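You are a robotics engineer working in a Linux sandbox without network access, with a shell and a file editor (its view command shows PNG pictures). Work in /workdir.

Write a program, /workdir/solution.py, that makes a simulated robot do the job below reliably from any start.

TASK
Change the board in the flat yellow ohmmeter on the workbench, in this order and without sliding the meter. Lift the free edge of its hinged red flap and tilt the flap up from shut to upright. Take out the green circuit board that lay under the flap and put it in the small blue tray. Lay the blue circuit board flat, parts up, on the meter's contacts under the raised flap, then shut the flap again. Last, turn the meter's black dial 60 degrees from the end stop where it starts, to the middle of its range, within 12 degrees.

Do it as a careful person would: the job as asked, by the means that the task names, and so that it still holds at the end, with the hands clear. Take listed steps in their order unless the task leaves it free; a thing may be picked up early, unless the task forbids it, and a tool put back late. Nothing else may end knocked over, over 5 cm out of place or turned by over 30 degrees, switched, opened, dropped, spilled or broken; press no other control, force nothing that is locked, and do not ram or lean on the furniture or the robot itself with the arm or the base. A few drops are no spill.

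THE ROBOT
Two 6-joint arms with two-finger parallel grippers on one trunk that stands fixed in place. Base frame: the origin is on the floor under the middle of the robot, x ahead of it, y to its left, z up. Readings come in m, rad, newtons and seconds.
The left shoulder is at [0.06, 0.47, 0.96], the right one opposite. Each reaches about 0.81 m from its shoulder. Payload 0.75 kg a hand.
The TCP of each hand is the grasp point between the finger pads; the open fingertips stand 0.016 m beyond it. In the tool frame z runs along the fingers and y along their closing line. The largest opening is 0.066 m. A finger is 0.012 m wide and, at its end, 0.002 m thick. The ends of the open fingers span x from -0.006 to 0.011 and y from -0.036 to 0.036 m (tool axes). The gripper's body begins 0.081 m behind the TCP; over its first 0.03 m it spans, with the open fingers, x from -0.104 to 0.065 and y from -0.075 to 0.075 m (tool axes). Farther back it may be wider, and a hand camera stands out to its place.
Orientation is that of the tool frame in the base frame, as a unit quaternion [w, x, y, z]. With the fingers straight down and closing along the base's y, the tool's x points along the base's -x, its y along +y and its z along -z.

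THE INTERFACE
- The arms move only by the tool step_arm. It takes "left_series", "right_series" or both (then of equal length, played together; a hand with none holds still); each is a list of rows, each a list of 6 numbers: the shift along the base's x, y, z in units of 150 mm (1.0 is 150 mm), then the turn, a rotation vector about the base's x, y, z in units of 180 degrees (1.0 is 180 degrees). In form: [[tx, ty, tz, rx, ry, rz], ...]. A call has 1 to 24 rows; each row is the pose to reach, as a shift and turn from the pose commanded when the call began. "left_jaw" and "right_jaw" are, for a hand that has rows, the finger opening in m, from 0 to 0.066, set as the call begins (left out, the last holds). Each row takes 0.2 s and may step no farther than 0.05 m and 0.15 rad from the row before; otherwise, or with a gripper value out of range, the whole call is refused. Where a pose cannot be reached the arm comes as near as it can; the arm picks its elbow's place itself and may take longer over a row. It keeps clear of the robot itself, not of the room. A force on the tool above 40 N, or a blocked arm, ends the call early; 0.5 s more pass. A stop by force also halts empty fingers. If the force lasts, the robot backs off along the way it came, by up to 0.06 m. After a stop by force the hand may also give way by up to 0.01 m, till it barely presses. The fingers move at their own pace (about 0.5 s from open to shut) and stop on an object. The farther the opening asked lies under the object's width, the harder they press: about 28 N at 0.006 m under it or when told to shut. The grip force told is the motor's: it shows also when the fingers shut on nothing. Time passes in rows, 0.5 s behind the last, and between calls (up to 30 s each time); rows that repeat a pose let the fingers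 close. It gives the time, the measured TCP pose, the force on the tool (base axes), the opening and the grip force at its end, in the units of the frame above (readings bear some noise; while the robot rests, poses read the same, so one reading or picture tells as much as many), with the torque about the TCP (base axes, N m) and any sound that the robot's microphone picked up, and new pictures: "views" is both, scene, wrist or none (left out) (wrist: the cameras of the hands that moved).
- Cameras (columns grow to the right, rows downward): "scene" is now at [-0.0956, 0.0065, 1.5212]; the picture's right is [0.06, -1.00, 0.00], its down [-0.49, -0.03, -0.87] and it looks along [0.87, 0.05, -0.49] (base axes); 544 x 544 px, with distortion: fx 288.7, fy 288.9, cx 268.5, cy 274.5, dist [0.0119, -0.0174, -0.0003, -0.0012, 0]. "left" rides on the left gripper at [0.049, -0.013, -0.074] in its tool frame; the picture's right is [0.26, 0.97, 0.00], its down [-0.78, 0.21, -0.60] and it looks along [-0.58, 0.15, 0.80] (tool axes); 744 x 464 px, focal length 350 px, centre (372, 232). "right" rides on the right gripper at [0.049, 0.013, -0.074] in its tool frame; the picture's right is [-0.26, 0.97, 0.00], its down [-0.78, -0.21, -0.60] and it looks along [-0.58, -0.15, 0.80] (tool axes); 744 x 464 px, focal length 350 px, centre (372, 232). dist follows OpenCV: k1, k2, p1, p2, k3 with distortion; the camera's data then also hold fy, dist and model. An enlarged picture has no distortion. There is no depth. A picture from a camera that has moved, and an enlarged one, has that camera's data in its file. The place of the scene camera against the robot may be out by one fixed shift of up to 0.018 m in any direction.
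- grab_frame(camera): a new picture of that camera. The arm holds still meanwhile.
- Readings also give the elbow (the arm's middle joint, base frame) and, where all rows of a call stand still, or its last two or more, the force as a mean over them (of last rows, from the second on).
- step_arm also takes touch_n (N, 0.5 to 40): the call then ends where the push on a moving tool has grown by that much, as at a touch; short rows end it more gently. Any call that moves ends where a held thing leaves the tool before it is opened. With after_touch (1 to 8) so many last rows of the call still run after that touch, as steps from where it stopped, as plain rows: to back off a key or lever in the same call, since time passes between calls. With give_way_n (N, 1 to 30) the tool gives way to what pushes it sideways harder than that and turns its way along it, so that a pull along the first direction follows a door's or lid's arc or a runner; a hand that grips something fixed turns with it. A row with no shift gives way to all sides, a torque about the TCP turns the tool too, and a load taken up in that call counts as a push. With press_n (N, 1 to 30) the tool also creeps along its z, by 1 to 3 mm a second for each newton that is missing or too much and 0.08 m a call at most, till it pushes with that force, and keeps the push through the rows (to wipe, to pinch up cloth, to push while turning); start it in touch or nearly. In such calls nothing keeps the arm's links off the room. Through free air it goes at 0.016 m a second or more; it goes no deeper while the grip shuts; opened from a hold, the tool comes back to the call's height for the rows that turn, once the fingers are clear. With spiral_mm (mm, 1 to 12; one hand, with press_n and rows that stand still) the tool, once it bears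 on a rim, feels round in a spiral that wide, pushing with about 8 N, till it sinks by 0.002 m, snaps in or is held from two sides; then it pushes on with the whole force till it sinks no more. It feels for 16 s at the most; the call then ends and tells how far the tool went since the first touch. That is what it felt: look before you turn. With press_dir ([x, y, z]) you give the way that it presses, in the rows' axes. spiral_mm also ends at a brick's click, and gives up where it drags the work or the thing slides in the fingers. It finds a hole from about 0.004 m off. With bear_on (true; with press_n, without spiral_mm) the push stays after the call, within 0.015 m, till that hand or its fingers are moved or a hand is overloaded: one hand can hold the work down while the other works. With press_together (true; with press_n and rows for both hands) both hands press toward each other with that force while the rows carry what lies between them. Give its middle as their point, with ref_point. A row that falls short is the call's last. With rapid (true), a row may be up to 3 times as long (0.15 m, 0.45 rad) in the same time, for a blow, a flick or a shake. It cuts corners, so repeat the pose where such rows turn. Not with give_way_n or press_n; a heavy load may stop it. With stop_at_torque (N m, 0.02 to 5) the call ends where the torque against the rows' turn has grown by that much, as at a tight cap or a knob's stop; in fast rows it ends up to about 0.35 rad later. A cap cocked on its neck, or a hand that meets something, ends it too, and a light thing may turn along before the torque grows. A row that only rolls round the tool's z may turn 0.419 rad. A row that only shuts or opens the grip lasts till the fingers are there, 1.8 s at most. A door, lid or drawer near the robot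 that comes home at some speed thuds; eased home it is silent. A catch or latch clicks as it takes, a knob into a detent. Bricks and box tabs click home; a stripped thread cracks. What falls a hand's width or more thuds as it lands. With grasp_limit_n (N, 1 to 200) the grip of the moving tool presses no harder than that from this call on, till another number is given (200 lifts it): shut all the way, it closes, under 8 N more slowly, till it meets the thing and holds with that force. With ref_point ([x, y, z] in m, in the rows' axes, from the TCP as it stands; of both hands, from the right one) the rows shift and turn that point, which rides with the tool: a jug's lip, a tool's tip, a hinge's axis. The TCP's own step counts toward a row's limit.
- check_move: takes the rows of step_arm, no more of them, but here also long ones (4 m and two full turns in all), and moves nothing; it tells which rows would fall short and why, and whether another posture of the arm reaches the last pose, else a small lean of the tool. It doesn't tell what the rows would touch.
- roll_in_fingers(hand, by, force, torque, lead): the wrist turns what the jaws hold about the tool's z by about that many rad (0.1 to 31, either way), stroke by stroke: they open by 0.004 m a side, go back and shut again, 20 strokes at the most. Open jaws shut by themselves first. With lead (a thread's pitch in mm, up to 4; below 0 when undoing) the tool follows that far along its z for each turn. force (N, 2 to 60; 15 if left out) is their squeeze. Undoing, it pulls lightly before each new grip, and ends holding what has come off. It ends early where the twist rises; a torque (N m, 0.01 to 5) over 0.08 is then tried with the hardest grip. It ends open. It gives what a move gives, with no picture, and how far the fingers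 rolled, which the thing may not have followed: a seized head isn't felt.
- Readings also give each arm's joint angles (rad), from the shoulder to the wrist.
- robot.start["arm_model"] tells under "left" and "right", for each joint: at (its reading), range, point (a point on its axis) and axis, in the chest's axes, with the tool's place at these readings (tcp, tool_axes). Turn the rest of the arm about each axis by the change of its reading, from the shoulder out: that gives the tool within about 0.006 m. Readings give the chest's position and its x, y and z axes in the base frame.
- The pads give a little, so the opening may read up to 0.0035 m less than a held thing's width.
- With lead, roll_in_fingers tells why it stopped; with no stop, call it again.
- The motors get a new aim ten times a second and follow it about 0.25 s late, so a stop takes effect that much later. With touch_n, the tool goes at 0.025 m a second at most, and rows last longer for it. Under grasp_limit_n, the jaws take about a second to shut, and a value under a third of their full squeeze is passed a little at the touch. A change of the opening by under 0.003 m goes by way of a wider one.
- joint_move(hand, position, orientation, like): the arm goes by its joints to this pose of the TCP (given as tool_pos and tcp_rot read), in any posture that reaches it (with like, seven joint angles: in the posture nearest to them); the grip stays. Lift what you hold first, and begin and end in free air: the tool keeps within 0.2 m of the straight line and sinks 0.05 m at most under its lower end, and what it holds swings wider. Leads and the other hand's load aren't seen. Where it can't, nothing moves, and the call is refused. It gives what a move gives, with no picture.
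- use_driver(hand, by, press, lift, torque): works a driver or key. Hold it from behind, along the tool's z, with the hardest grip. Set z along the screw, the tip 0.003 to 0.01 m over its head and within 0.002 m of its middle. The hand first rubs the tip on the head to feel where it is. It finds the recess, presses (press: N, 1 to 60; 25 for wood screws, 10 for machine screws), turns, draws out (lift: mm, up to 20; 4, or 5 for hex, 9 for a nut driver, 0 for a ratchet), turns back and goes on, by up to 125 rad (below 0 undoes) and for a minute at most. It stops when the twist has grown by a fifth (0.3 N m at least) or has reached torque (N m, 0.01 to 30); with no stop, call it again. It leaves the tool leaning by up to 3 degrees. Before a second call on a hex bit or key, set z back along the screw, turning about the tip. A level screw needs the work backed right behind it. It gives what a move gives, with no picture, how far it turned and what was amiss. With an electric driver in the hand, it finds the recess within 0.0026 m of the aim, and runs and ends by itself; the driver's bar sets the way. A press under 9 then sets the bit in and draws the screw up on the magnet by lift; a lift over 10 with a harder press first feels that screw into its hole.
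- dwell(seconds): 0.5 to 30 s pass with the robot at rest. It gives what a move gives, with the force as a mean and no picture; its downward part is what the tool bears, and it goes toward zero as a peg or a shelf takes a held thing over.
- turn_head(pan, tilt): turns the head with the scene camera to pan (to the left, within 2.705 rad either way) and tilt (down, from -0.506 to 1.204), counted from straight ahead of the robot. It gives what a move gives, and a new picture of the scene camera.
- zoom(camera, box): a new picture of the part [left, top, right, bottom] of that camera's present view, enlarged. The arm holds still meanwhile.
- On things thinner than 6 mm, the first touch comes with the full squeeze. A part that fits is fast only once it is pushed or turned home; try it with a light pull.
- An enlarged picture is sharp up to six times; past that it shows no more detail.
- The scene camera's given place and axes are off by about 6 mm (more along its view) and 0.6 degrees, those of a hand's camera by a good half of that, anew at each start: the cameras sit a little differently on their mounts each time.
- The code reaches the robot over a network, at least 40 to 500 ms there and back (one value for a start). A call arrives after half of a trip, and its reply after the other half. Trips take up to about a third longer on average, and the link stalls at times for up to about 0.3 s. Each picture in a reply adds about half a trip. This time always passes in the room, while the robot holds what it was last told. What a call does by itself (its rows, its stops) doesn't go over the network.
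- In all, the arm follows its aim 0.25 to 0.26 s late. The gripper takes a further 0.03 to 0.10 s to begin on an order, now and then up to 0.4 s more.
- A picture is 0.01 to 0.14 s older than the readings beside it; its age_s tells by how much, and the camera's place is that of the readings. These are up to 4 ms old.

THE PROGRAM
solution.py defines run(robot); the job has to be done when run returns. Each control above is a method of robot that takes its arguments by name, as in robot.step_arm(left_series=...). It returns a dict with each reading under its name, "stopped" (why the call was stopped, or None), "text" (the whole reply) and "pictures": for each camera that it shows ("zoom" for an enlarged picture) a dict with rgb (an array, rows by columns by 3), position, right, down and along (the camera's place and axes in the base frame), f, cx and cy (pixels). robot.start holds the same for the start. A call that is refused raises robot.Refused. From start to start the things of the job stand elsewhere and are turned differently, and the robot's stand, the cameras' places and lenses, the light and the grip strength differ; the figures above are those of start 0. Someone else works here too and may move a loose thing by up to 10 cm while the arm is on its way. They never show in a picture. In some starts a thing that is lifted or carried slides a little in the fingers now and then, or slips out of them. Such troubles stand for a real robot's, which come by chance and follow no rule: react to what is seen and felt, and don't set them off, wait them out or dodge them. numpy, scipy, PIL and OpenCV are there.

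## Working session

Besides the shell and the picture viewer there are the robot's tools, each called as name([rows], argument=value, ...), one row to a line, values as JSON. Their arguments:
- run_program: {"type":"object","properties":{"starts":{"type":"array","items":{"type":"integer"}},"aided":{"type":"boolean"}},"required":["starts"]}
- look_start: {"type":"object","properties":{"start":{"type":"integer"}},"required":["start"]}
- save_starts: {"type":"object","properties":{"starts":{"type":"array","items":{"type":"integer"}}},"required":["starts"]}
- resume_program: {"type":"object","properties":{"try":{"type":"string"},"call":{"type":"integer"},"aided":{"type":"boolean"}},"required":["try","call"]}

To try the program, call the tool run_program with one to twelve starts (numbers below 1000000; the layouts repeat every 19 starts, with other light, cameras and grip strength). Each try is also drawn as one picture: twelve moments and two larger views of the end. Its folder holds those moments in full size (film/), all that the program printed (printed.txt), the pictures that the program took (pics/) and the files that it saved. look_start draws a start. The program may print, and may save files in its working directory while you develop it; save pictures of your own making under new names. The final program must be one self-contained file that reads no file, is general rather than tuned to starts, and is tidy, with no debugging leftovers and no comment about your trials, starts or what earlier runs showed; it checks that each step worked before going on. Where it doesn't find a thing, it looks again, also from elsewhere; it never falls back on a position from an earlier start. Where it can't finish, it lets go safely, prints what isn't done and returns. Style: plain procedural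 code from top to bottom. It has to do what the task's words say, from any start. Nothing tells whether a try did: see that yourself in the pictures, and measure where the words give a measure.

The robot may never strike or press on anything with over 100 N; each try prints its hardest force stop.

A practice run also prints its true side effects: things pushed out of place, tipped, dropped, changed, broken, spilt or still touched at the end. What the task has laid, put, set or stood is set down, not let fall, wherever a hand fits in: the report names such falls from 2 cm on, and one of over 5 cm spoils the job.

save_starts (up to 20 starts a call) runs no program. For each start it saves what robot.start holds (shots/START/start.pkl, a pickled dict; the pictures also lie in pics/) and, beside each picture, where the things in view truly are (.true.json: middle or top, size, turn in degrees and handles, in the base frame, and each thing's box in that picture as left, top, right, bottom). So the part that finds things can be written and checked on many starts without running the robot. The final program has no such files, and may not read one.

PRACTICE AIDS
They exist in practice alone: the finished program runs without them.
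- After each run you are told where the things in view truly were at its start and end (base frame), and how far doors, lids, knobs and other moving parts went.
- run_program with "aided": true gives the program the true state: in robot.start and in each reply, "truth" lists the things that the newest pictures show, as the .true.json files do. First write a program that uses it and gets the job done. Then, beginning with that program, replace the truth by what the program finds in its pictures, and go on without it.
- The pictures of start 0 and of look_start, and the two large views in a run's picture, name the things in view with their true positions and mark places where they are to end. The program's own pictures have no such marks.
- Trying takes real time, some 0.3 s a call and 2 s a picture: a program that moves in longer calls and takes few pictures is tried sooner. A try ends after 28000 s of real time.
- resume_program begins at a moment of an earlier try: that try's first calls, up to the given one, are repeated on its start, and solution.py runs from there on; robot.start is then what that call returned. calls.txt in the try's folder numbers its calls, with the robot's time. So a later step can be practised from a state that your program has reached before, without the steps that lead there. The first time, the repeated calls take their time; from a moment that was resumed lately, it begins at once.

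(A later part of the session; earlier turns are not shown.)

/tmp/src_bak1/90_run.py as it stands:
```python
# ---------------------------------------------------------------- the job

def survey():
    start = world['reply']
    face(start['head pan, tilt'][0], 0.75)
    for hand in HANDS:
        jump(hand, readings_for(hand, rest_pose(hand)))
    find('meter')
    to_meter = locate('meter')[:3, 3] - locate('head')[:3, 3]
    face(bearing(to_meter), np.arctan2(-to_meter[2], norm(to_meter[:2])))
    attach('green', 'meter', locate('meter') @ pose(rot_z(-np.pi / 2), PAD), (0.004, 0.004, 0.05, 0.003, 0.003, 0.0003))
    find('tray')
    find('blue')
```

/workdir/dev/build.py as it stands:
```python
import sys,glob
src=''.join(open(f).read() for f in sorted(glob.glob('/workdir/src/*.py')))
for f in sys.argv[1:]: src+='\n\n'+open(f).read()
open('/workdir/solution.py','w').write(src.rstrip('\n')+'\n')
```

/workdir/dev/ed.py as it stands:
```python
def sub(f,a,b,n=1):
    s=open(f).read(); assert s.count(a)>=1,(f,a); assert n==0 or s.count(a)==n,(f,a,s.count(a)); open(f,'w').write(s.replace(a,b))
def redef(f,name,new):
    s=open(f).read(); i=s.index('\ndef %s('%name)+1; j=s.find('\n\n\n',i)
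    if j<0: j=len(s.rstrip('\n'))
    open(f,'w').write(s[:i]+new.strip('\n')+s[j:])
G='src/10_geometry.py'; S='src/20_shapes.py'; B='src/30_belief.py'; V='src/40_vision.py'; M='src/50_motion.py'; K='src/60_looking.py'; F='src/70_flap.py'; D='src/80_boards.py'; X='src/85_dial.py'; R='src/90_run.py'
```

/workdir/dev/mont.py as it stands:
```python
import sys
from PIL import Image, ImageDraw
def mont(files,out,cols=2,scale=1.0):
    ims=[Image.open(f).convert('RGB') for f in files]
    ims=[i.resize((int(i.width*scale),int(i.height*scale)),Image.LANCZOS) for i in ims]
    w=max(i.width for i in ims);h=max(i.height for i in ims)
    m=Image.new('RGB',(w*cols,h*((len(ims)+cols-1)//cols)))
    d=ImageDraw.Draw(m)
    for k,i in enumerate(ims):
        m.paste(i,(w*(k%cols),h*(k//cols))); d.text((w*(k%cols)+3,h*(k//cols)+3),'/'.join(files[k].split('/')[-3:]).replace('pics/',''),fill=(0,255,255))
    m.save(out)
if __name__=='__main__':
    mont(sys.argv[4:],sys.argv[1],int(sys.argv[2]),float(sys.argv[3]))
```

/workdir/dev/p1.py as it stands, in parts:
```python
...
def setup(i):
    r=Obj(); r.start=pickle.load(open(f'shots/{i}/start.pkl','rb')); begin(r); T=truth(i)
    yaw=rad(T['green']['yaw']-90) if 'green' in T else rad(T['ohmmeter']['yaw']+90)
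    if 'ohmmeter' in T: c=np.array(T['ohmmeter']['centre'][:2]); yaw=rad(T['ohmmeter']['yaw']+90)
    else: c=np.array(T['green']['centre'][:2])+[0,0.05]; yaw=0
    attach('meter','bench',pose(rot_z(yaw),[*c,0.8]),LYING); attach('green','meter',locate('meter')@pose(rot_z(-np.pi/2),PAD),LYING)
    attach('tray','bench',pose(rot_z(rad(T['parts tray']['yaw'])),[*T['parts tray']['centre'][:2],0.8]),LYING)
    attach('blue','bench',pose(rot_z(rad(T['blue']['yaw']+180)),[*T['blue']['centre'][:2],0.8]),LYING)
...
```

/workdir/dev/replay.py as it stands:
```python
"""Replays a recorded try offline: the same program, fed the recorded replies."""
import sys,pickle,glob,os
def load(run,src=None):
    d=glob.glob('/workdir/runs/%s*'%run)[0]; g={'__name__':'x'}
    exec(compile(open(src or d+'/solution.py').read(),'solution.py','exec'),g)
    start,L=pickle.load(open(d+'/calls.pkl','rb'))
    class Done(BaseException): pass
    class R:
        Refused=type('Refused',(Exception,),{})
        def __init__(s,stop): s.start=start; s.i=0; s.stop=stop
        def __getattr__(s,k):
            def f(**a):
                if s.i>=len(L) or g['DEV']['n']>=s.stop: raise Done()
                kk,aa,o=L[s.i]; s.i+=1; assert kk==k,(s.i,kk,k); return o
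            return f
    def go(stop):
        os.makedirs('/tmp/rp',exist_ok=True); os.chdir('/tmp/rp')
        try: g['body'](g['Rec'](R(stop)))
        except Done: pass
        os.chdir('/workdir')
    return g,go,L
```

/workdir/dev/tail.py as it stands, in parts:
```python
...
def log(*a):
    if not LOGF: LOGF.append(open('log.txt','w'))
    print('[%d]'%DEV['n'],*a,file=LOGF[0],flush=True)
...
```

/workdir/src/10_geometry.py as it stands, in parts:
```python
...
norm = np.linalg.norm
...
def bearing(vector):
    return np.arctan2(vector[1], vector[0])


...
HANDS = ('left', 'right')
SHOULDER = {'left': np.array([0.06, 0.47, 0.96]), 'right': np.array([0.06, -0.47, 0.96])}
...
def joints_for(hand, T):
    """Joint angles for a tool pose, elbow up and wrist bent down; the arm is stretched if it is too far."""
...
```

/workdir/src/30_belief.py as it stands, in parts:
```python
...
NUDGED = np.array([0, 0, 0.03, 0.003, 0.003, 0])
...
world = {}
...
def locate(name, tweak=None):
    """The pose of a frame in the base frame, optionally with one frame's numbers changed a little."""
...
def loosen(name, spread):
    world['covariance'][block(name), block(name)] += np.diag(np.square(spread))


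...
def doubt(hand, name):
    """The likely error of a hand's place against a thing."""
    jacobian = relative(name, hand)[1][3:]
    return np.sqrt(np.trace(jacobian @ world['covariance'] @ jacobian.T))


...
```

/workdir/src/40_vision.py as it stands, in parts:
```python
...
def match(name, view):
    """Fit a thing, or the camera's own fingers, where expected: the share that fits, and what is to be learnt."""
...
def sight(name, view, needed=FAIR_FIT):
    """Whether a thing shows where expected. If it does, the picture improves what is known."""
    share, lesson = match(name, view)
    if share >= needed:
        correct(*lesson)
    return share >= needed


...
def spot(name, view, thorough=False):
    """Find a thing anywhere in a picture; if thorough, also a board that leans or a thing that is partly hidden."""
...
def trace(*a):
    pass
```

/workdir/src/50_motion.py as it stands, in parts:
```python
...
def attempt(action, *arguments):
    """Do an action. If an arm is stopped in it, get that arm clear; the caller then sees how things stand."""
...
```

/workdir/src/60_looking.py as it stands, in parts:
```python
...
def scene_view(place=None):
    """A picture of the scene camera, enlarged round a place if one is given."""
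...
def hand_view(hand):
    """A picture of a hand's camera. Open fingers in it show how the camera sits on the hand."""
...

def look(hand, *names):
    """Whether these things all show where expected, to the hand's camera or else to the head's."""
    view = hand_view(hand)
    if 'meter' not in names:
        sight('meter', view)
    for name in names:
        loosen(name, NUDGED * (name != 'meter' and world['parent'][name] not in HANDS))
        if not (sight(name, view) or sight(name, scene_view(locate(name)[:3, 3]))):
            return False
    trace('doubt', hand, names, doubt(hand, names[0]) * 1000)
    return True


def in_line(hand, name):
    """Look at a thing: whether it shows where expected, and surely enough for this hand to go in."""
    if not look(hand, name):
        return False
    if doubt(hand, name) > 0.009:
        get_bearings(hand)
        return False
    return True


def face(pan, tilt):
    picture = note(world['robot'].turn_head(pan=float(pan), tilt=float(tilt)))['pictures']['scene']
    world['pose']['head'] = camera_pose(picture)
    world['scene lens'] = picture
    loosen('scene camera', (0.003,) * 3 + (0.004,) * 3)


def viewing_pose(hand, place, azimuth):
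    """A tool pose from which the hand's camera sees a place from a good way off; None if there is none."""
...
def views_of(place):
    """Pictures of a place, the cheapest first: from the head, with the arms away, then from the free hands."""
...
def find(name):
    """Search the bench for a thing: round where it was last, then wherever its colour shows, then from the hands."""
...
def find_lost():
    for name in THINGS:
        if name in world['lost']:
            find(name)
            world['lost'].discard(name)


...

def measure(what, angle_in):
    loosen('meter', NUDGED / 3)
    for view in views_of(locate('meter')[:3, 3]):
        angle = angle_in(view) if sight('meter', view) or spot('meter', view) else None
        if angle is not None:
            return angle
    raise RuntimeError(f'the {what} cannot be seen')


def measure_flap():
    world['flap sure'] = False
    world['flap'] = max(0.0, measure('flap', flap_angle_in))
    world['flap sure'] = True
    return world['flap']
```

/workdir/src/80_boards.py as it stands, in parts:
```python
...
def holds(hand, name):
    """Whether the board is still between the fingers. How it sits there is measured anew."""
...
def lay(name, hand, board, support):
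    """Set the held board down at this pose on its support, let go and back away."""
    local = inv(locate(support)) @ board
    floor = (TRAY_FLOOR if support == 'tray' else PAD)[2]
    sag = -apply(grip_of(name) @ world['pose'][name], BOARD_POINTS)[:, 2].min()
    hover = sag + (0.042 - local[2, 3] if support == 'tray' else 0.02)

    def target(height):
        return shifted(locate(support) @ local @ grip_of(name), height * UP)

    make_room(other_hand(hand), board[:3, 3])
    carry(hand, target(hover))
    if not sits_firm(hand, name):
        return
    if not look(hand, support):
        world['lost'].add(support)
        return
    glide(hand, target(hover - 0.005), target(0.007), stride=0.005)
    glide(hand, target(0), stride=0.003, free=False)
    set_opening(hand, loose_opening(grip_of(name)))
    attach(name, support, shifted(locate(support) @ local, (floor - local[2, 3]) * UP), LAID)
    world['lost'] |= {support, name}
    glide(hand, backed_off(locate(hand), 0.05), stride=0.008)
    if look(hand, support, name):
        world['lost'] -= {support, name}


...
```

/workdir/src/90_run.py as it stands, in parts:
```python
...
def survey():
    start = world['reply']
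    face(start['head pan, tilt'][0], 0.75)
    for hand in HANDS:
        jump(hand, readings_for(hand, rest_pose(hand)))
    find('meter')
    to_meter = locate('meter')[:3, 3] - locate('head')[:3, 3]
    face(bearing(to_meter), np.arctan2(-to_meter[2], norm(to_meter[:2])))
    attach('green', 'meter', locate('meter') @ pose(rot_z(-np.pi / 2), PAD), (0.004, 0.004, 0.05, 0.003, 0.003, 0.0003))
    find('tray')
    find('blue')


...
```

```bash
cd /workdir; cat > /tmp/e.py <<'EOF'
exec(open('dev/ed.py').read())
s=open(K).read(); i=s.index('def in_line'); j=s.index('def face'); open(K,'w').write(s[:i]+s[j:])
redef(K,'look','''
def look(hand, *names):
    """Whether these things show where expected, to the hand's camera or the head's, and the hand is sure of its place."""
    view = hand_view(hand)
    if 'meter' not in names:
        sight('meter', view)
    for name in names:
        loosen(name, NUDGED * (name != 'meter' and world['parent'][name] not in HANDS))
        if not (sight(name, view) or sight(name, scene_view(locate(name)[:3, 3]))):
            return False
    trace('doubt', hand, names, doubt(hand, names[0]) * 1000)
    return doubt(hand, names[0]) < 0.014
''')
redef(K,'measure','''
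def measure(what, angle_in):
    loosen('meter', NUDGED / 3)
    for view in views_of(locate('meter')[:3, 3]):
        seen = sight('meter', view)
        if not seen:
            loosen('meter', 3 * NUDGED)
            seen = sight('meter', view) or spot('meter', view)
        angle = angle_in(view) if seen else None
        if angle is not None:
            return angle
    raise RuntimeError(f'the {what} cannot be seen')
''')
sub(D,"""    if not look(hand, support):
        world['lost'].add(support)
        return
""","""    if not look(hand, support) and support not in world['sought']:
        world['lost'].add(support)
        world['sought'].add(support)
        return
    world['sought'].discard(support)
""")
sub(D,'''    """Set the held board down at this pose on its support, let go and back away."""''','''    """Set the held board down at this pose on its support, let go and back away.

    A support that does not show from over it is first sought anew; if it then stays hidden, that find holds.
    """''')
sub(R,"""    find('tray')
    find('blue')
""","""    world['lost'] |= {'tray', 'blue'}
    find_lost()
    for hand in HANDS:
        attempt(get_bearings, hand)
""")
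EOF
python3 /tmp/e.py; sed -n '/^def survey/,/^def check_all/p' src/90_run.py; cat > /tmp/t.py <<'EOF'
exec(open('/workdir/dev/p1.py').read().split("if __name__")[0])
for i in range(19):
    setup(i); p=locate('meter')[:3,3]; o=[]
    for h in HANDS:
        t=time.time(); T=viewing_pose(h,p,bearing(p-SHOULDER[h]))
        o.append('%s %.2f %s'%(h,norm(p-SHOULDER[h]),None if T is None else (np.round(T[:3,3]*1000).astype(int),np.degrees(joints_for(h,T)).round(),round(norm((T@world['pose'][h+' camera'])[:3,3]-p),2))))
    print(i,*o)
EOF
python3 /tmp/t.py | sed 's/array//g; s/np.float64//g'
```

```text
def survey():
    start = world['reply']
    face(start['head pan, tilt'][0], 0.75)
    for hand in HANDS:
        jump(hand, readings_for(hand, rest_pose(hand)))
    find('meter')
    to_meter = locate('meter')[:3, 3] - locate('head')[:3, 3]
    face(bearing(to_meter), np.arctan2(-to_meter[2], norm(to_meter[:2])))
    attach('green', 'meter', locate('meter') @ pose(rot_z(-np.pi / 2), PAD), (0.004, 0.004, 0.05, 0.003, 0.003, 0.0003))
    world['lost'] |= {'tray', 'blue'}
    find_lost()
    for hand in HANDS:
        attempt(get_bearings, hand)


def check_all():
0 left 0.76 (([523,  34, 927]), ([-43.,  37.,  66.,   1.,  41.,  -1.]), (0.25)) right 0.72 (([ 508, -106,  982]), ([39., 28., 68., -0., 59.,  1.]), (0.3))
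1 left 0.36 (([314, 537, 957]), ([ 14., -24., 135.,   0.,  54.,  -2.]), (0.25)) right 1.09 None
2 left 0.75 (([512,  60, 981]), ([-42.,  36.,  54.,   0.,  64.,  -1.]), (0.3)) right 0.73 (([510, -84, 982]), ([41., 32., 62., -0., 61.,  1.]), (0.3))
3 left 0.80 (([526,  -9, 926]), ([-46.,  46.,  52.,   0.,  48.,  -1.]), (0.25)) right 0.69 (([ 531, -129,  999]), ([36., 38., 46., -0., 81.,  1.]), (0.3))
4 left 0.73 (([537,  63, 942]), ([-41.,  41.,  53.,   0.,  61.,  -1.]), (0.25)) right 0.75 (([512, -64, 981]), ([42., 36., 56., -0., 64.,  1.]), (0.3))
5 left 0.75 (([513,  50, 981]), ([-43.,  38.,  51.,   0.,  66.,  -1.]), (0.3)) right 0.72 (([510, -94, 982]), ([40., 30., 65., -0., 60.,  1.]), (0.3))
6 left 0.78 (([524,  13, 925]), ([-45.,  41.,  60.,   0.,  44.,  -1.]), (0.25)) right 0.70 (([ 506, -127,  981]), ([38., 25., 73., -1., 57.,  1.]), (0.3))
7 left 0.74 (([537,  59, 943]), ([-41.,  42.,  51.,   0.,  62.,  -1.]), (0.25)) right 0.74 (([511, -68, 981]), ([42., 35., 57., -0., 63.,  1.]), (0.3))
8 left 0.84 (([532, -10, 958]), ([-46.,  47.,  44.,   1.,  55.,  -1.]), (0.3)) right 0.71 (([ 538, -166,  982]), ([33., 26., 72., -0., 57.,  1.]), (0.3))
9 left 0.80 (([526, -16, 926]), ([-46.,  47.,  49.,   0.,  49.,  -1.]), (0.25)) right 0.68 (([ 531, -136,  999]), ([35., 37., 48., -0., 80.,  1.]), (0.3))
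10 left 0.78 (([523,  19, 926]), ([-44.,  40.,  62.,   0.,  43.,  -1.]), (0.25)) right 0.71 (([ 507, -121,  982]), ([38., 26., 72., -0., 57.,  1.]), (0.3))
11 left 0.78 (([524,  19, 925]), ([-44.,  40.,  62.,   0.,  43.,  -1.]), (0.25)) right 0.71 (([ 507, -122,  981]), ([38., 26., 72., -0., 57.,  1.]), (0.3))
12 left 0.83 (([523, -10, 958]), ([-46.,  44.,  48.,   1.,  53.,  -1.]), (0.3)) right 0.70 (([ 528, -168,  981]), ([33., 24., 75., -0., 56.,  1.]), (0.3))
13 left 0.84 (([527,  -9, 957]), ([-46.,  45.,  47.,   1.,  53.,  -1.]), (0.3)) right 0.70 (([ 532, -167,  981]), ([33., 25., 74., -1., 56.,  1.]), (0.3))
14 left 0.79 (([525,  -4, 926]), ([-46.,  44.,  54.,   0.,  47.,  -1.]), (0.25)) right 0.69 (([ 506, -143,  982]), ([36., 23., 76., -0., 55.,  1.]), (0.3))
15 left 0.83 (([501, -29, 957]), ([-49.,  44.,  48.,   1.,  53.,  -1.]), (0.3)) right 0.66 (([ 553, -164,  957]), ([32., 37., 56., -0., 72.,  0.]), (0.25))
16 left 0.80 (([526, -17, 926]), ([-46.,  47.,  48.,   0.,  49.,  -1.]), (0.25)) right 0.68 (([ 532, -137, 1000]), ([35., 37., 48., -0., 80.,  1.]), (0.3))
17 left 0.78 (([524,  12, 926]), ([-45.,  41.,  59.,   0.,  44.,  -1.]), (0.25)) right 0.70 (([ 507, -127,  982]), ([38., 25., 73., -0., 57.,  1.]), (0.3))
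18 left 0.86 (([553, -12, 957]), ([-45.,  54.,  31.,   1.,  61.,  -1.]), (0.3)) right 0.72 (([ 560, -164,  981]), ([32., 30., 65., -0., 60.,  1.]), (0.3))
```

```bash
cd /workdir; python3 dev/build.py dev/tail.py dev/full.py; cat dev/full.py; cat dev/lg.sh
```

```text
body=run
def run(robot): devrun(robot,body)
#!/bin/bash
# usage: lg.sh rundir [from [to]]
sed -e 's/ dq .* F / F /' -e 's/\[array.*//' -e 's/ camera */ /' -e 's/  */ /g' /workdir/runs/$1/log.txt | awk -v a=${2:-0} -v b=${3:-9999} '{n=substr($1,2)+0} n>=a&&n<=b' | cut -c1-${W:-170}
```

run_program(starts=[64,65,66,67])

```text
start 64: the program ran to its end; ended at 338 s after 134 calls; force stops 0; side effects: none; picture: runs/016_start64/film.png
truly, at the start (base frame, m): ohmmeter clamp middle [0.6, -0.045, 0.871], turned to -0.0 degrees (shut 0.0, open 100.0); circuit board middle [0.608, -0.045, 0.84], turned 90.0 degrees; parts tray middle [0.588, 0.208, 0.812], turned 90.0 degrees; circuit board middle [0.579, -0.165, 0.806], turned 3.0 degrees; ohmmeter range dial middle [0.586, 0.05, 0.846], turned to -0.0 degrees (shut 0.0, open 120.0); ohmmeter middle [0.608, 0.005, 0.833], turned -90.0 degrees
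truly, at the end (base frame, m): ohmmeter clamp middle [0.6, -0.045, 0.871], turned to -0.0 degrees (shut 0.0, open 100.0); circuit board middle [0.596, 0.207, 0.81], turned 83.0 degrees; parts tray middle [0.588, 0.208, 0.812], turned 90.0 degrees; circuit board middle [0.607, -0.044, 0.84], turned 90.0 degrees; ohmmeter contacts top [0.608, -0.045, 0.834], turned -90.0 degrees; ohmmeter range dial middle [0.587, 0.05, 0.846], turned to 58.7 degrees (shut 0.0, open 120.0); hand brush middle [0.615, -0.68, 0.839], turned 93.0 degrees
truly, parts that move: ohmmeter clamp turns from 0 (shut) to 100 (open) degrees: -0 at the start, -0 to 91.1 on the way, -0 at the end; ohmmeter range dial turns from 0 (shut) to 120 (open) degrees: -0 at the start, -0 to 58.7 on the way, 58.7 at the end; pillar drill chuck guard turns from 0 (shut) to 120 (open) degrees: 0 at the start, 0 to 0 on the way, 0 at the end; pillar drill chuck turns from 0 (shut) to 360 (open) degrees: 0 at the start, 0 to 0 on the way, 0 at the end; pillar drill quill slides from 0 (shut) to 60 (open) mm: -0 at the start, -0 to -0 on the way, -0 at the end; pillar drill feed lever turns from 0 (shut) to 90 (open) degrees: -0 at the start, -0 to -0 on the way, -0 at the end; disc sander switch turns from 0 (shut) to 50 (open) degrees: -0 at the start, -0 to -0 on the way, -0 at the end; workshop bench third drawer slides from 0 (shut) to 330 (open) mm: 0 at the start, 0 to 0 on the way, 0 at the end
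The board is changed and the dial is set.
calls 134 cpu 70

start 65: the program ran to its end; ended at 295 s after 134 calls; force stops 0; side effects: none; picture: runs/016_start65/film.png
truly, at the start (base frame, m): ohmmeter clamp middle [0.637, -0.16, 0.871], turned to -0.0 degrees (shut 0.0, open 100.0); circuit board middle [0.645, -0.16, 0.84], turned 90.0 degrees; parts tray middle [0.614, 0.212, 0.812], turned 24.0 degrees; circuit board middle [0.592, -0.279, 0.806], turned 173.0 degrees; ohmmeter range dial middle [0.623, -0.065, 0.846], turned to -0.0 degrees (shut 0.0, open 120.0); battery middle [0.628, -0.33, 0.807], turned -180.0 degrees; ohmmeter middle [0.645, -0.11, 0.833], turned -90.0 degrees
truly, at the end (base frame, m): ohmmeter clamp middle [0.636, -0.16, 0.871], turned to -0.0 degrees (shut 0.0, open 100.0); circuit board middle [0.615, 0.207, 0.81], turned 113.0 degrees; parts tray middle [0.613, 0.213, 0.812], turned 24.0 degrees; circuit board middle [0.643, -0.159, 0.84], turned 91.0 degrees; ohmmeter range dial middle [0.62, -0.065, 0.846], turned to 62.5 degrees (shut 0.0, open 120.0)
truly, parts that move: ohmmeter clamp turns from 0 (shut) to 100 (open) degrees: -0 at the start, -0 to 92.6 on the way, -0 at the end; ohmmeter range dial turns from 0 (shut) to 120 (open) degrees: -0 at the start, -0 to 62.5 on the way, 62.5 at the end; pillar drill chuck guard turns from 0 (shut) to 120 (open) degrees: 0 at the start, 0 to 0 on the way, 0 at the end; pillar drill chuck turns from 0 (shut) to 360 (open) degrees: 0 at the start, 0 to 0 on the way, 0 at the end; pillar drill quill slides from 0 (shut) to 60 (open) mm: -0 at the start, -0 to -0 on the way, -0 at the end; pillar drill feed lever turns from 0 (shut) to 90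 (open) degrees: -0 at the start, -0 to -0 on the way, -0 at the end; soldering station temperature dial turns from 0 (shut) to 180 (open) degrees: 0 at the start, 0 to 0 on the way, 0 at the end; workshop bench third drawer slides from 0 (shut) to 330 (open) mm: 0 at the start, 0 to 0 on the way, 0 at the end
The board is changed and the dial is set.
calls 134 cpu 62

start 66: the program ran to its end; ended at 325 s after 129 calls; force stops 0; side effects: none; picture: runs/016_start66/film.png
truly, at the start (base frame, m): ohmmeter clamp middle [0.6, -0.142, 0.871], turned to -0.0 degrees (shut 0.0, open 100.0); circuit board middle [0.608, -0.142, 0.84], turned 90.0 degrees; parts tray middle [0.6, 0.095, 0.812], turned -171.0 degrees; circuit board middle [0.61, -0.243, 0.806], turned 118.0 degrees; ohmmeter range dial middle [0.586, -0.047, 0.846], turned to -0.0 degrees (shut 0.0, open 120.0); battery middle [0.59, -0.312, 0.807], turned 180.0 degrees; ohmmeter middle [0.608, -0.092, 0.833], turned -90.0 degrees
truly, at the end (base frame, m): ohmmeter clamp middle [0.599, -0.142, 0.871], turned to -0.0 degrees (shut 0.0, open 100.0); circuit board middle [0.6, 0.09, 0.81], turned 98.0 degrees; parts tray middle [0.6, 0.095, 0.812], turned -171.0 degrees; circuit board middle [0.608, -0.141, 0.84], turned 91.0 degrees; ohmmeter range dial middle [0.583, -0.048, 0.846], turned to 60.5 degrees (shut 0.0, open 120.0); hand brush middle [0.615, -0.63, 0.839], turned 93.0 degrees
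truly, parts that move: ohmmeter clamp turns from 0 (shut) to 100 (open) degrees: -0 at the start, -0 to 93.9 on the way, -0 at the end; ohmmeter range dial turns from 0 (shut) to 120 (open) degrees: -0 at the start, -0 to 60.5 on the way, 60.5 at the end; pillar drill chuck guard turns from 0 (shut) to 120 (open) degrees: 0 at the start, 0 to 0 on the way, 0 at the end; pillar drill chuck turns from 0 (shut) to 360 (open) degrees: 0 at the start, 0 to 0 on the way, 0 at the end; pillar drill quill slides from 0 (shut) to 60 (open) mm: -0 at the start, -0 to -0 on the way, -0 at the end; pillar drill feed lever turns from 0 (shut) to 90 (open) degrees: -0 at the start, -0 to -0 on the way, -0 at the end; workshop bench third drawer slides from 0 (shut) to 330 (open) mm: 0 at the start, 0 to 0 on the way, 0 at the end; soldering station temperature dial turns from 0 (shut) to 180 (open) degrees: 0 at the start, 0 to 0 on the way, 0 at the end
The board is changed and the dial is set.
calls 129 cpu 121

start 67: the program ran to its end; ended at 280 s after 116 calls; force stops 0; side effects: none; picture: runs/016_start67/film.png
truly, at the start (base frame, m): ohmmeter clamp middle [0.6, -0.105, 0.871], turned to -0.0 degrees (shut 0.0, open 100.0); circuit board middle [0.608, -0.105, 0.84], turned 90.0 degrees; parts tray middle [0.641, 0.141, 0.812], turned -93.0 degrees; circuit board middle [0.664, -0.273, 0.806], turned 104.0 degrees; ohmmeter range dial middle [0.586, -0.01, 0.846], turned to -0.0 degrees (shut 0.0, open 120.0); battery middle [0.59, -0.275, 0.807], turned -180.0 degrees; ohmmeter middle [0.608, -0.055, 0.833], turned -90.0 degrees
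truly, at the end (base frame, m): ohmmeter clamp middle [0.6, -0.104, 0.871], turned to -0.0 degrees (shut 0.0, open 100.0); circuit board middle [0.64, 0.142, 0.81], turned 176.0 degrees; parts tray middle [0.639, 0.142, 0.812], turned -93.0 degrees; circuit board middle [0.606, -0.105, 0.84], turned 88.0 degrees; ohmmeter contacts top [0.608, -0.104, 0.834], turned -91.0 degrees; ohmmeter range dial middle [0.588, -0.009, 0.846], turned to 58.0 degrees (shut 0.0, open 120.0)
truly, parts that move: ohmmeter clamp turns from 0 (shut) to 100 (open) degrees: -0 at the start, -0 to 91.5 on the way, -0 at the end; ohmmeter range dial turns from 0 (shut) to 120 (open) degrees: -0 at the start, -0 to 58 on the way, 58 at the end; pillar drill chuck guard turns from 0 (shut) to 120 (open) degrees: 0 at the start, 0 to 0 on the way, 0 at the end; pillar drill chuck turns from 0 (shut) to 360 (open) degrees: 0 at the start, 0 to 0 on the way, 0 at the end; pillar drill quill slides from 0 (shut) to 60 (open) mm: -0 at the start, -0 to -0 on the way, -0 at the end; pillar drill feed lever turns from 0 (shut) to 90 (open) degrees: -0 at the start, -0 to -0 on the way, -0 at the end; pillar drill switch turns from 0 (shut) to 50 (open) degrees: -0 at the start, -0 to -0 on the way, -0 at the end; soldering station temperature dial turns from 0 (shut) to 180 (open) degrees: 0 at the start, 0 to 0 on the way, 0 at the end
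The board is changed and the dial is set.
calls 116 cpu 37
```

```bash
cd /workdir; for s in 64 65 66 67; do echo "== $s"; grep -h "doubt\|state\|STOP\|TEXT" runs/016_start$s/log.txt | sed "s/doubt //; s/[(',)]//g" | awk '{printf "%s; ", $0}' | sed -E 's/([0-9]+\.[0-9])[0-9]+/\1/g'; echo; grep -h "sight" runs/016_start$s/log.txt | awk '$6<0.6 || $7<0.6' | awk '{printf "%s %s %s %s; ", $1,$3,$4,$7}'; echo; done
```

```text
== 64
[22] right meter 1.0; [24] right meter 0.8; [31] state green meter; [36] state green bench; [40] left green 0.8; [42] left green 0.7; [45] state green left; [73] state green left; [84] left tray green 1.2; [84] state blue bench; [88] right blue 0.9; [90] right blue 0.7; [93] state blue right; [98] right meter 0.5; [103] right meter blue 0.7; [107] right meter 1.0; [109] right meter 0.8; [120] left meter 0.8; [122] left meter 0.6; 
[5] meter scene 0.45; [34] green right 0.07; [35] green scene 0.19; [42] meter left 0.53; [46] meter left 0.46; [49] meter left 0.00; [50] meter left 0.00; [50] tray left 0.00; [51] tray scene 0.11; [73] right right 0.55; [74] meter left 0.00; [77] meter left 0.47; [78] meter left 0.48; [78] tray left 0.00; [79] tray scene 0.28; [84] meter left 0.55; [84] green left 0.55; [88] meter right 0.00; [90] meter right 0.00; [94] meter right 0.00; [103] meter right 0.59; 
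== 65
[23] right meter 0.9; [25] right meter 0.7; [32] state green meter; [35] right green 1.0; [37] right green 0.8; [40] state green right; [46] left green 1.1; [48] left green 0.7; [52] state green left; [56] left tray 0.6; [61] left tray green 0.7; [61] state blue bench; [65] right blue 0.9; [67] right blue 0.6; [70] state blue right; [75] right meter 0.9; [80] right meter blue 0.8; [84] right meter 1.1; [86] right meter 0.9; [97] right meter 0.8; [100] right meter 1.5; [114] right meter 0.8; [117] right meter 1.7; 
[13] meter left 0.56; [15] meter left 0.57; [17] meter left 0.40; [43] meter right 0.59; [46] left left 0.58; [46] meter left 0.34; [48] meter left 0.40; [53] meter left 0.42; [55] meter left 0.50; [55] green left 0.54; [56] meter left 0.55; [61] meter left 0.56; [61] green left 0.59; [65] meter right 0.44; [67] meter right 0.43; [71] meter right 0.00; [84] meter right 0.53; [86] meter right 0.53; [99] meter right 0.44; [116] meter right 0.39; 
== 66
[19] right meter 0.9; [21] right meter 0.7; [28] state green meter; [31] right green 0.9; [33] right green 0.6; [36] state green right; [42] left green 0.9; [44] left green 0.7; [48] state green left; [53] left tray 0.8; [58] left tray green 0.8; [58] state blue bench; [61] right blue 1.0; [63] right blue 0.6; [66] state blue right; [70] right meter 1.2; [75] right meter blue 0.8; [80] right meter 1.0; [82] right meter 0.8; [93] right meter 0.8; [95] right meter 0.6; [109] right meter 0.7; [111] right meter 0.6; 
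[39] green right 0.53; [41] green right 0.37; [41] green right 0.52; [44] meter left 0.42; [53] meter left 0.59; [63] meter right 0.00; [67] meter right 0.00; 
== 67
[24] right meter 1.0; [26] right meter 0.7; [33] state green meter; [36] right green 0.8; [38] right green 0.6; [45] state green right; [51] left green 0.8; [53] left green 0.6; [57] state green left; [61] left tray 0.8; [66] left tray green 0.8; [66] state blue bench; [69] right blue 0.9; [71] right blue 0.6; [74] state blue right; [78] right meter 0.8; [83] right meter blue 0.7; [87] right meter 1.1; [89] right meter 0.8; [100] left meter 0.8; [102] left meter 0.7; 
[15] meter right 0.48; [17] meter right 0.50; [46] meter right 0.56; [48] meter right 0.55; [50] meter right 0.55; [69] meter right 0.00; [71] meter right 0.00; [75] meter right 0.00; [87] meter right 0.55; [89] meter right 0.57; 
```

run_program(starts=[69,70,71,73,74])

```text
start 69: the simulator could not run this start; take another

start 70: the simulator could not run this start; take another

start 71: the simulator could not run this start; take another

start 73: the simulator could not run this start; take another

start 74: the simulator could not run this start; take another
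```

```bash
cd /workdir; ls runs | tail -5; df -h /workdir /tmp | cat; du -sh runs; W=130 dev/lg.sh 016_start64 50 79;  python3 dev/mont.py /tmp/m.png 3 0.8 runs/016_start65/o013_meter_l.jpg runs/016_start65/o015_meter_l.jpg runs/016_start65/o017_meter_l.jpg runs/016_start67/o015_meter_r.jpg runs/016_start67/o017_meter_r.jpg runs/016_start67/o019_meter_r.jpg
```

```text
017_start69
017_start70
017_start71
017_start73
017_start74
Filesystem      Size  Used Avail Use% Mounted on
/dev/vda        252G  2.7G   79G   4% /
/dev/vda        252G  2.7G   79G   4% /
1.1G	runs
[50] sight meter left share 0.00 surprise 0.0 [0. 0. 0. 0. 0. 0.]
[50] sight tray left share 0.00 surprise 0.0 [0. 0. 0. 0. 0. 0.]
[51] sight tray scene share 0.11 surprise 0.6 [-0. -0.1 16.7 0.7 0. 0. ]
[53] move left at [606.7 206.8 930. ] miss [-2.1 -1.3 -2.5] F [-1.6, 2.7, -9.0] open 0.0062
[63] move right at [ 573.1 -212.3 914.6] miss [-0.8 1. -0.1] F [-18.2, -10.1, -1.0] open 0.066
[64] sight right right share 0.88 surprise 0.3 [-0.2 0.1 0.3 0. 0. -0.1]
[65] move right at [ 584. -227.6 913.3] miss [-1.3 0.3 -1.4] F [-22.3, -7.7, -3.1] open 0.066
[66] sight right right share 0.96 surprise 0.2 [ 0.1 -0.2 0.2 0. 0. -0.1]
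[68] move right at [ 280.9 -502.8 1119.1] miss [-1.5 -0.5 2.6] F [9.9, 0.2, 6.8] open 0.066
[70] move right at [536.9 -49.8 944. ] miss [-0.8 2. -1.4] F [-19.3, -18.1, -2.9] open 0.066
[71] sight right right share 0.77 surprise 0.1 [-0.2 -0.1 0.3 -0. 0. -0. ]
[72] move right at [ 566.9 -102.1 927. ] miss [ 1.3 0. -1. ] F [24.0, 14.0, -0.5] open 0.066
[73] sight right right share 0.55 surprise 0.1 [-0.2 0. 0.2 0. 0. 0. ]
[73] sight tray right share 0.79 surprise 2.1 [ 1.4 0.8 -151. 6.5 18.9 -2.9]
[73] state green left
[74] sight meter left share 0.00 surprise 0.0 [0. 0. 0. 0. 0. 0.]
[74] sight green left share 0.63 surprise 0.7 [-5.8 -7.8 19. 0.4 -0.8 -0. ]
[76] move left at [605.3 183.3 865.1] miss [1.4 0.5 0.1] F [3.6, -0.1, 4.4] open 0.0062
[77] sight meter left share 0.47 surprise 0.7 [ 8.7 -10.9 -12.1 -0.1 1.1 -1.4]
[77] sight green left share 0.73 surprise 0.3 [-1.1 -5.2 3. 0. 0.1 -0.4]
[78] sight meter left share 0.48 surprise 0.8 [ 9. -13.3 -10.9 0.7 1.2 -1. ]
[78] sight tray left share 0.00 surprise 0.0 [0. 0. 0. 0. 0. 0.]
[79] sight tray scene share 0.28 surprise 1.3 [ 0. -0.1 9.6 2.7 8.9 0. ]
```

View /tmp/m.png

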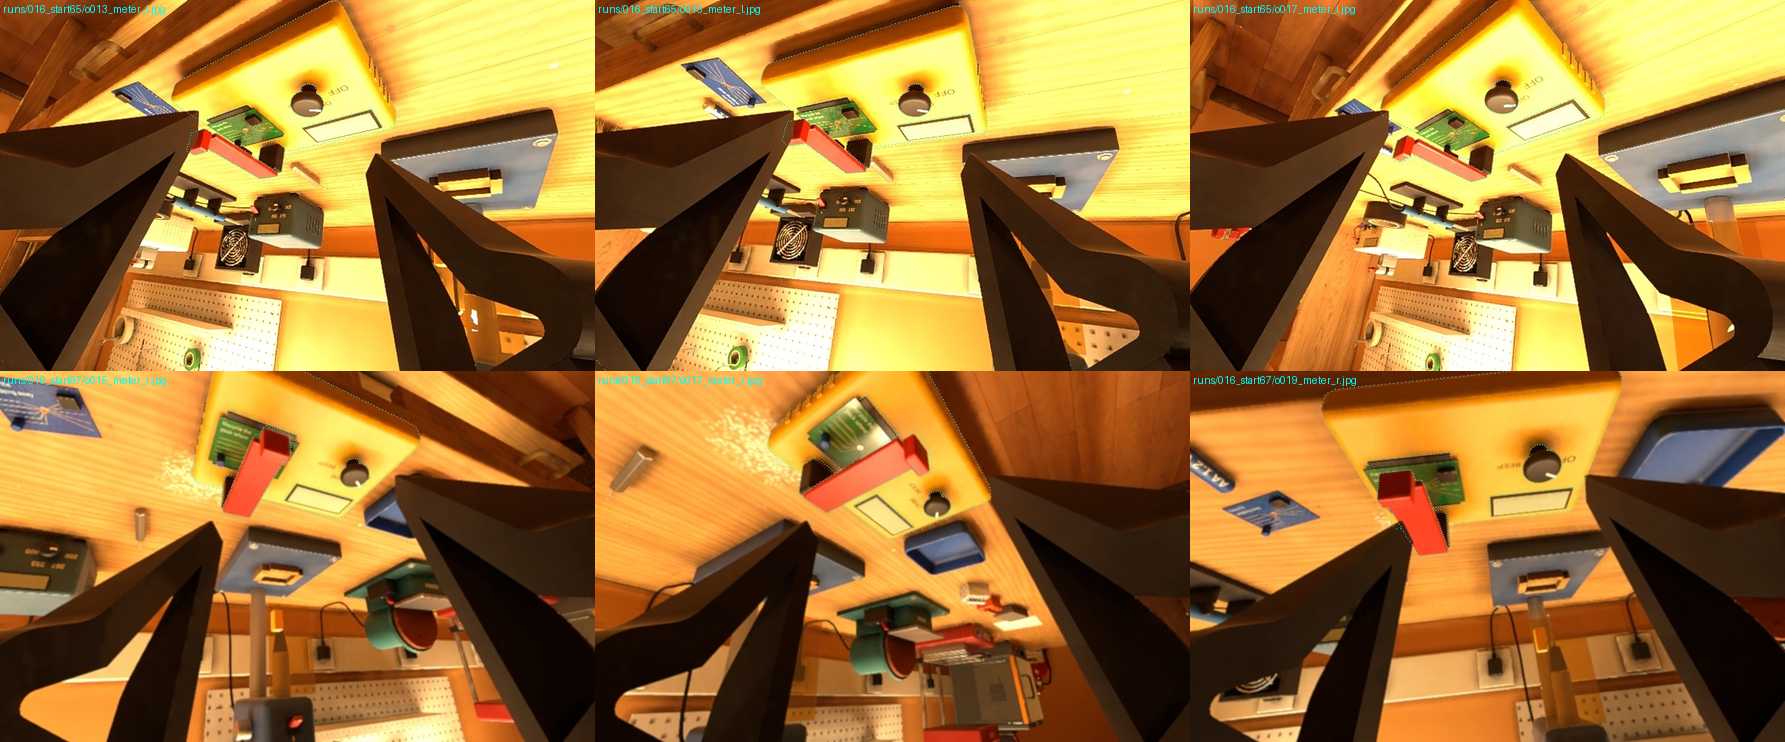

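```bash
cd /workdir; ls -la runs/017_start69; mkdir -p cases; cat > dev/dump.py <<'EOF'
# dump every match() case of a recorded run: picture, world, fitted step
import sys; sys.path.insert(0,'/workdir/dev')
from replay import load
import pickle,copy
for run in sys.argv[1:]:
    g,go,L=load(run); orig=g['match']; out=[]
    def m(name,view):
        w={k:copy.deepcopy(v) for k,v in g['world'].items() if k not in('robot','reply','scene lens')}
        w['reply']={k:v for k,v in g['world']['reply'].items() if k!='pictures'}
        r=orig(name,view)
        out.append(dict(run=run,n=g['DEV']['n'],name=name,pic={k:v for k,v in view.items() if k not in('smooth','maps','inside','free')},world=w,share=r[0],step=r[1][2]))
        return r
    g['match']=m; go(1000); pickle.dump(out,open('/workdir/cases/%s.pkl'%run,'wb')); print(run,len(out))
EOF
(python3 dev/dump.py 016_start64 016_start65 | tail -3) & (python3 dev/dump.py 016_start67 016_start66 | tail -3); wait; ls -la cases
```

```text
total 11076
drwxr-xr-x  4 agent agent    4096 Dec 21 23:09 .
drwxr-xr-x 45 agent agent    4096 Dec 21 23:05 ..
drwxr-xr-x  2 agent agent    4096 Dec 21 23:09 .link
-rw-r--r--  1 agent agent   11933 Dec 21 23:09 log.txt
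-rw-r--r--  1 agent agent   77628 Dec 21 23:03 o005_meter_s.jpg
-rw-r--r--  1 agent agent   69299 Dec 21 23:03 o011_tray_s.jpg
-rw-r--r--  1 agent agent   75115 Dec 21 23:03 o013_blue_s.jpg
-rw-r--r--  1 agent agent  106906 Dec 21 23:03 o015_meter_l.jpg
-rw-r--r--  1 agent agent   89343 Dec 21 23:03 o018_meter_r.jpg
-rw-r--r--  1 agent agent   79309 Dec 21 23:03 o019_meter_s.jpg
-rw-r--r--  1 agent agent   89446 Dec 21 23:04 o021_meter_r.jpg
-rw-r--r--  1 agent agent   78842 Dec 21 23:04 o023_meter_r.jpg
-rw-r--r--  1 agent agent   78124 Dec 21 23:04 o030_meter_s.jpg
-rw-r--r--  1 agent agent   88043 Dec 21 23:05 o033_green_r.jpg
-rw-r--r--  1 agent agent   94284 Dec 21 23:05 o033_meter_r.jpg
-rw-r--r--  1 agent agent   74865 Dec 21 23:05 o035_green_r.jpg
-rw-r--r--  1 agent agent   80349 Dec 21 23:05 o035_meter_r.jpg
-rw-r--r--  1 agent agent   74623 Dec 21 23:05 o039_green_r.jpg
-rw-r--r--  1 agent agent   80031 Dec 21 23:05 o039_meter_r.jpg
-rw-r--r--  1 agent agent   76606 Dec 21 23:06 o041_green_r.jpg
-rw-r--r--  1 agent agent   73429 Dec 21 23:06 o041_meter_r.jpg
-rw-r--r--  1 agent agent   77977 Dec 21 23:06 o043_green_r.jpg
-rw-r--r--  1 agent agent   74803 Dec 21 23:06 o043_meter_r.jpg
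-rw-r--r--  1 agent agent  108999 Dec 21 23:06 o044_green_l.jpg
-rw-r--r--  1 agent agent  110220 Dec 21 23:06 o044_meter_l.jpg
-rw-r--r--  1 agent agent  110100 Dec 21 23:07 o046_green_l.jpg
-rw-r--r--  1 agent agent  110918 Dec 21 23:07 o046_meter_l.jpg
-rw-r--r--  1 agent agent  102893 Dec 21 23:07 o051_green_l.jpg
-rw-r--r--  1 agent agent  104225 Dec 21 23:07 o051_meter_l.jpg
-rw-r--r--  1 agent agent   98959 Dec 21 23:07 o053_green_l.jpg
-rw-r--r--  1 agent agent   97807 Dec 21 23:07 o053_meter_l.jpg
-rw-r--r--  1 agent agent  100237 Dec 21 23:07 o054_meter_l.jpg
-rw-r--r--  1 agent agent  100108 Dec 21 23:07 o054_tray_l.jpg
-rw-r--r--  1 agent agent   99835 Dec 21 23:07 o059_green_l.jpg
-rw-r--r--  1 agent agent  100404 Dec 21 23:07 o059_meter_l.jpg
-rw-r--r--  1 agent agent  101417 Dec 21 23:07 o059_tray_l.jpg
-rw-r--r--  1 agent agent   78260 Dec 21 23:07 o062_blue_r.jpg
-rw-r--r--  1 agent agent   76140 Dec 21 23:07 o062_meter_r.jpg
-rw-r--r--  1 agent agent   75963 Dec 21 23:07 o063_blue_s.jpg
-rw-r--r--  1 agent agent   75068 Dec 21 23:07 o064_blue_s.jpg
-rw-r--r--  1 agent agent   78854 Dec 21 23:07 o066_blue_r.jpg
-rw-r--r--  1 agent agent   77282 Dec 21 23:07 o066_meter_r.jpg
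-rw-r--r--  1 agent agent   70212 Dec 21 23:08 o068_blue_r.jpg
-rw-r--r--  1 agent agent   66900 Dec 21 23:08 o068_meter_r.jpg
-rw-r--r--  1 agent agent   69083 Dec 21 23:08 o072_blue_r.jpg
-rw-r--r--  1 agent agent   66004 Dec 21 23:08 o072_meter_r.jpg
-rw-r--r--  1 agent agent   72576 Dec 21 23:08 o074_blue_r.jpg
-rw-r--r--  1 agent agent   75236 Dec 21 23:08 o074_meter_r.jpg
-rw-r--r--  1 agent agent   74680 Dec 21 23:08 o075_meter_r.jpg
-rw-r--r--  1 agent agent   77573 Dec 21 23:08 o080_blue_r.jpg
-rw-r--r--  1 agent agent   83516 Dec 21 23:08 o080_meter_r.jpg
-rw-r--r--  1 agent agent   75523 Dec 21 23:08 o081_meter_s.jpg
-rw-r--r--  1 agent agent   83848 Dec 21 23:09 o083_meter_r.jpg
-rw-r--r--  1 agent agent   86959 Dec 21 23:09 o085_meter_r.jpg
drwxr-xr-x  2 agent agent    4096 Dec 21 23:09 pics
-rw-r--r--  1 agent agent       0 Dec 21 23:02 printed.txt
-rw-r--r--  1 agent agent 1977969 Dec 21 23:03 snap_step0.pkl
-rw-r--r--  1 agent agent  941794 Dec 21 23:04 snap_step1.pkl
-rw-r--r--  1 agent agent 1978049 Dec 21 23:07 snap_step2.pkl
-rw-r--r--  1 agent agent 1978053 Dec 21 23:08 snap_step3.pkl
-rw-r--r--  1 agent agent   77402 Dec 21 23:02 solution.py
016_start64 72
The board is changed and the dial is set.
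016_start65 76
016_start67 70
The board is changed and the dial is set.
016_start66 73
total 187104
drwxr-xr-x 2 agent agent     4096 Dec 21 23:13 .
drwxr-xr-x 9 agent agent     4096 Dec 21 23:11 ..
-rw-r--r-- 1 agent agent 48777952 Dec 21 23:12 016_start64.pkl
-rw-r--r-- 1 agent agent 50026344 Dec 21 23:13 016_start65.pkl
-rw-r--r-- 1 agent agent 47797179 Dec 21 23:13 016_start66.pkl
-rw-r--r-- 1 agent agent 44974385 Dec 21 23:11 016_start67.pkl
```

run_program(starts=[88])

```text
start 88: the program ran to its end; ended at 355 s after 151 calls; force stops 0; side effects: none; picture: runs/018_start88/film.png
truly, at the start (base frame, m): ohmmeter clamp middle [0.627, -0.16, 0.871], turned to -0.0 degrees (shut 0.0, open 100.0); circuit board middle [0.635, -0.16, 0.84], turned 90.0 degrees; parts tray middle [0.612, 0.22, 0.812], turned -177.0 degrees; circuit board middle [0.696, -0.276, 0.806], turned 103.0 degrees; ohmmeter range dial middle [0.613, -0.065, 0.846], turned to -0.0 degrees (shut 0.0, open 120.0)
truly, at the end (base frame, m): ohmmeter clamp middle [0.627, -0.159, 0.871], turned to -0.0 degrees (shut 0.0, open 100.0); circuit board middle [0.612, 0.22, 0.81], turned 92.0 degrees; parts tray middle [0.612, 0.22, 0.812], turned -177.0 degrees; circuit board middle [0.635, -0.158, 0.84], turned 91.0 degrees; ohmmeter contacts top [0.635, -0.159, 0.834], turned -90.0 degrees; ohmmeter range dial middle [0.614, -0.064, 0.846], turned to 62.2 degrees (shut 0.0, open 120.0)
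truly, parts that move: ohmmeter clamp turns from 0 (shut) to 100 (open) degrees: -0 at the start, -0 to 93.7 on the way, -0 at the end; ohmmeter range dial turns from 0 (shut) to 120 (open) degrees: -0 at the start, -0 to 62.2 on the way, 62.2 at the end; pillar drill chuck guard turns from 0 (shut) to 120 (open) degrees: 0 at the start, 0 to 0 on the way, 0 at the end; pillar drill chuck turns from 0 (shut) to 360 (open) degrees: 0 at the start, 0 to 0 on the way, 0 at the end; pillar drill quill slides from 0 (shut) to 60 (open) mm: -0 at the start, -0 to -0 on the way, -0 at the end; pillar drill feed lever turns from 0 (shut) to 90 (open) degrees: -0 at the start, -0 to -0 on the way, -0 at the end; soldering station temperature dial turns from 0 (shut) to 180 (open) degrees: 0 at the start, 0 to 0 on the way, 0 at the end; workshop bench third drawer slides from 0 (shut) to 330 (open) mm: 0 at the start, 0 to 0 on the way, 0 at the end
The board is changed and the dial is set.
calls 151 cpu 49
```

```bash
cd /workdir; cat > dev/sm.sh <<'EOF'
#!/bin/bash
# short summary of a try: states, angles, weak sights
for r in "$@"; do echo "== $r"; awk '
/state/{printf "%s %s@%s; ",$1,$3,$4}
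/STOP|TEXT/{printf "%s; ",substr($0,1,140)}
/ flap share/{printf "%s flap %s(%s); ",$1,$6,$4}
/ dial max/{printf "%s dial %s(%s); ",$1,$10,$8}
/doubt/{if($NF>2.5)printf "%s DOUBT %.1f; ",$1,$NF}
/sight/{ if($7<0.5 && !($3=="meter" && $4!="scene")) printf "%s !%s/%s %s; ",$1,$3,substr($4,1,1),$7; else if($9>4) printf "%s ?%s/%s s%s; ",$1,$3,substr($4,1,1),$9}
END{print ""}' /workdir/runs/$r/log.txt; done
EOF
chmod +x dev/sm.sh; dev/sm.sh 017_start69 018_start88 016_start65 016_start66 016_start67
```

```text
== 017_start69
[19] flap 0.0(0.70); [30] flap 92.5(0.84); [30] green@meter; [38] green@right; [44] ?green/l s4.5; [50] green@left; [59] blue@bench; [62] !blue/r 0.06; [63] !blue/s 0.01; [64] blue@bench; [71] blue@right; [81] flap 91.5(0.60); 
== 018_start88
[18] flap -1.0(0.78); [29] flap 89.0(0.84); [29] green@meter; [37] green@right; [43] !green/l 0.37; [44] DOUBT 5.4; [46] !green/l 0.26; [47] !green/s 0.48; [48] green@right; [61] green@left; [70] blue@bench; [78] blue@right; [88] flap 94.5(0.24); [90] flap 89.0(0.84); [93] DOUBT 7.1; [96] DOUBT 7.2; [103] flap -1.5(0.77); [104] dial 71.5(1.00); [115] dial 25.8(0.73); [118] dial 41.3(1.00); [129] dial -67.2(0.86); [132] dial 18.8(1.00); [143] dial 106.7(0.97); [146] dial -2.4(1.00); [147] flap -1.5(0.80); [148] dial -2.3(1.00); 
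== 016_start65
[21] flap 0.0(0.71); [32] flap 95.5(0.85); [32] green@meter; [40] green@right; [52] green@left; [61] blue@bench; [70] blue@right; [81] flap 94.0(0.55); [93] flap 0.5(0.76); [94] dial 61.4(1.00); [108] dial -35.8(0.78); [111] dial 30.8(1.00); [127] dial -4.2(1.00); [130] flap 0.0(0.76); [131] dial -1.7(1.00); 
== 016_start66
[17] flap 0.0(0.83); [28] flap 94.0(0.83); [28] green@meter; [36] green@right; [41] !green/r 0.37; [48] green@left; [58] blue@bench; [66] blue@right; [76] flap 104.0(0.00); [78] flap 95.0(0.83); [89] flap 0.0(0.81); [90] dial 59.7(1.00); [103] dial 104.4(0.51); [106] dial 30.1(1.00); [121] dial 170.6(0.89); [124] dial -0.2(1.00); [125] flap 0.0(0.81); [126] dial -0.1(1.00); 
== 016_start67
[20] flap 104.0(0.00); [22] flap 0.5(0.87); [33] flap 93.0(0.85); [33] green@meter; [45] green@right; [57] green@left; [66] blue@bench; [74] blue@right; [84] flap 93.0(0.70); [96] flap 0.5(0.73); [97] dial 59.0(1.00); [110] dial 2.8(1.00); [112] flap 0.5(0.77); [113] dial 2.2(1.00); 
```

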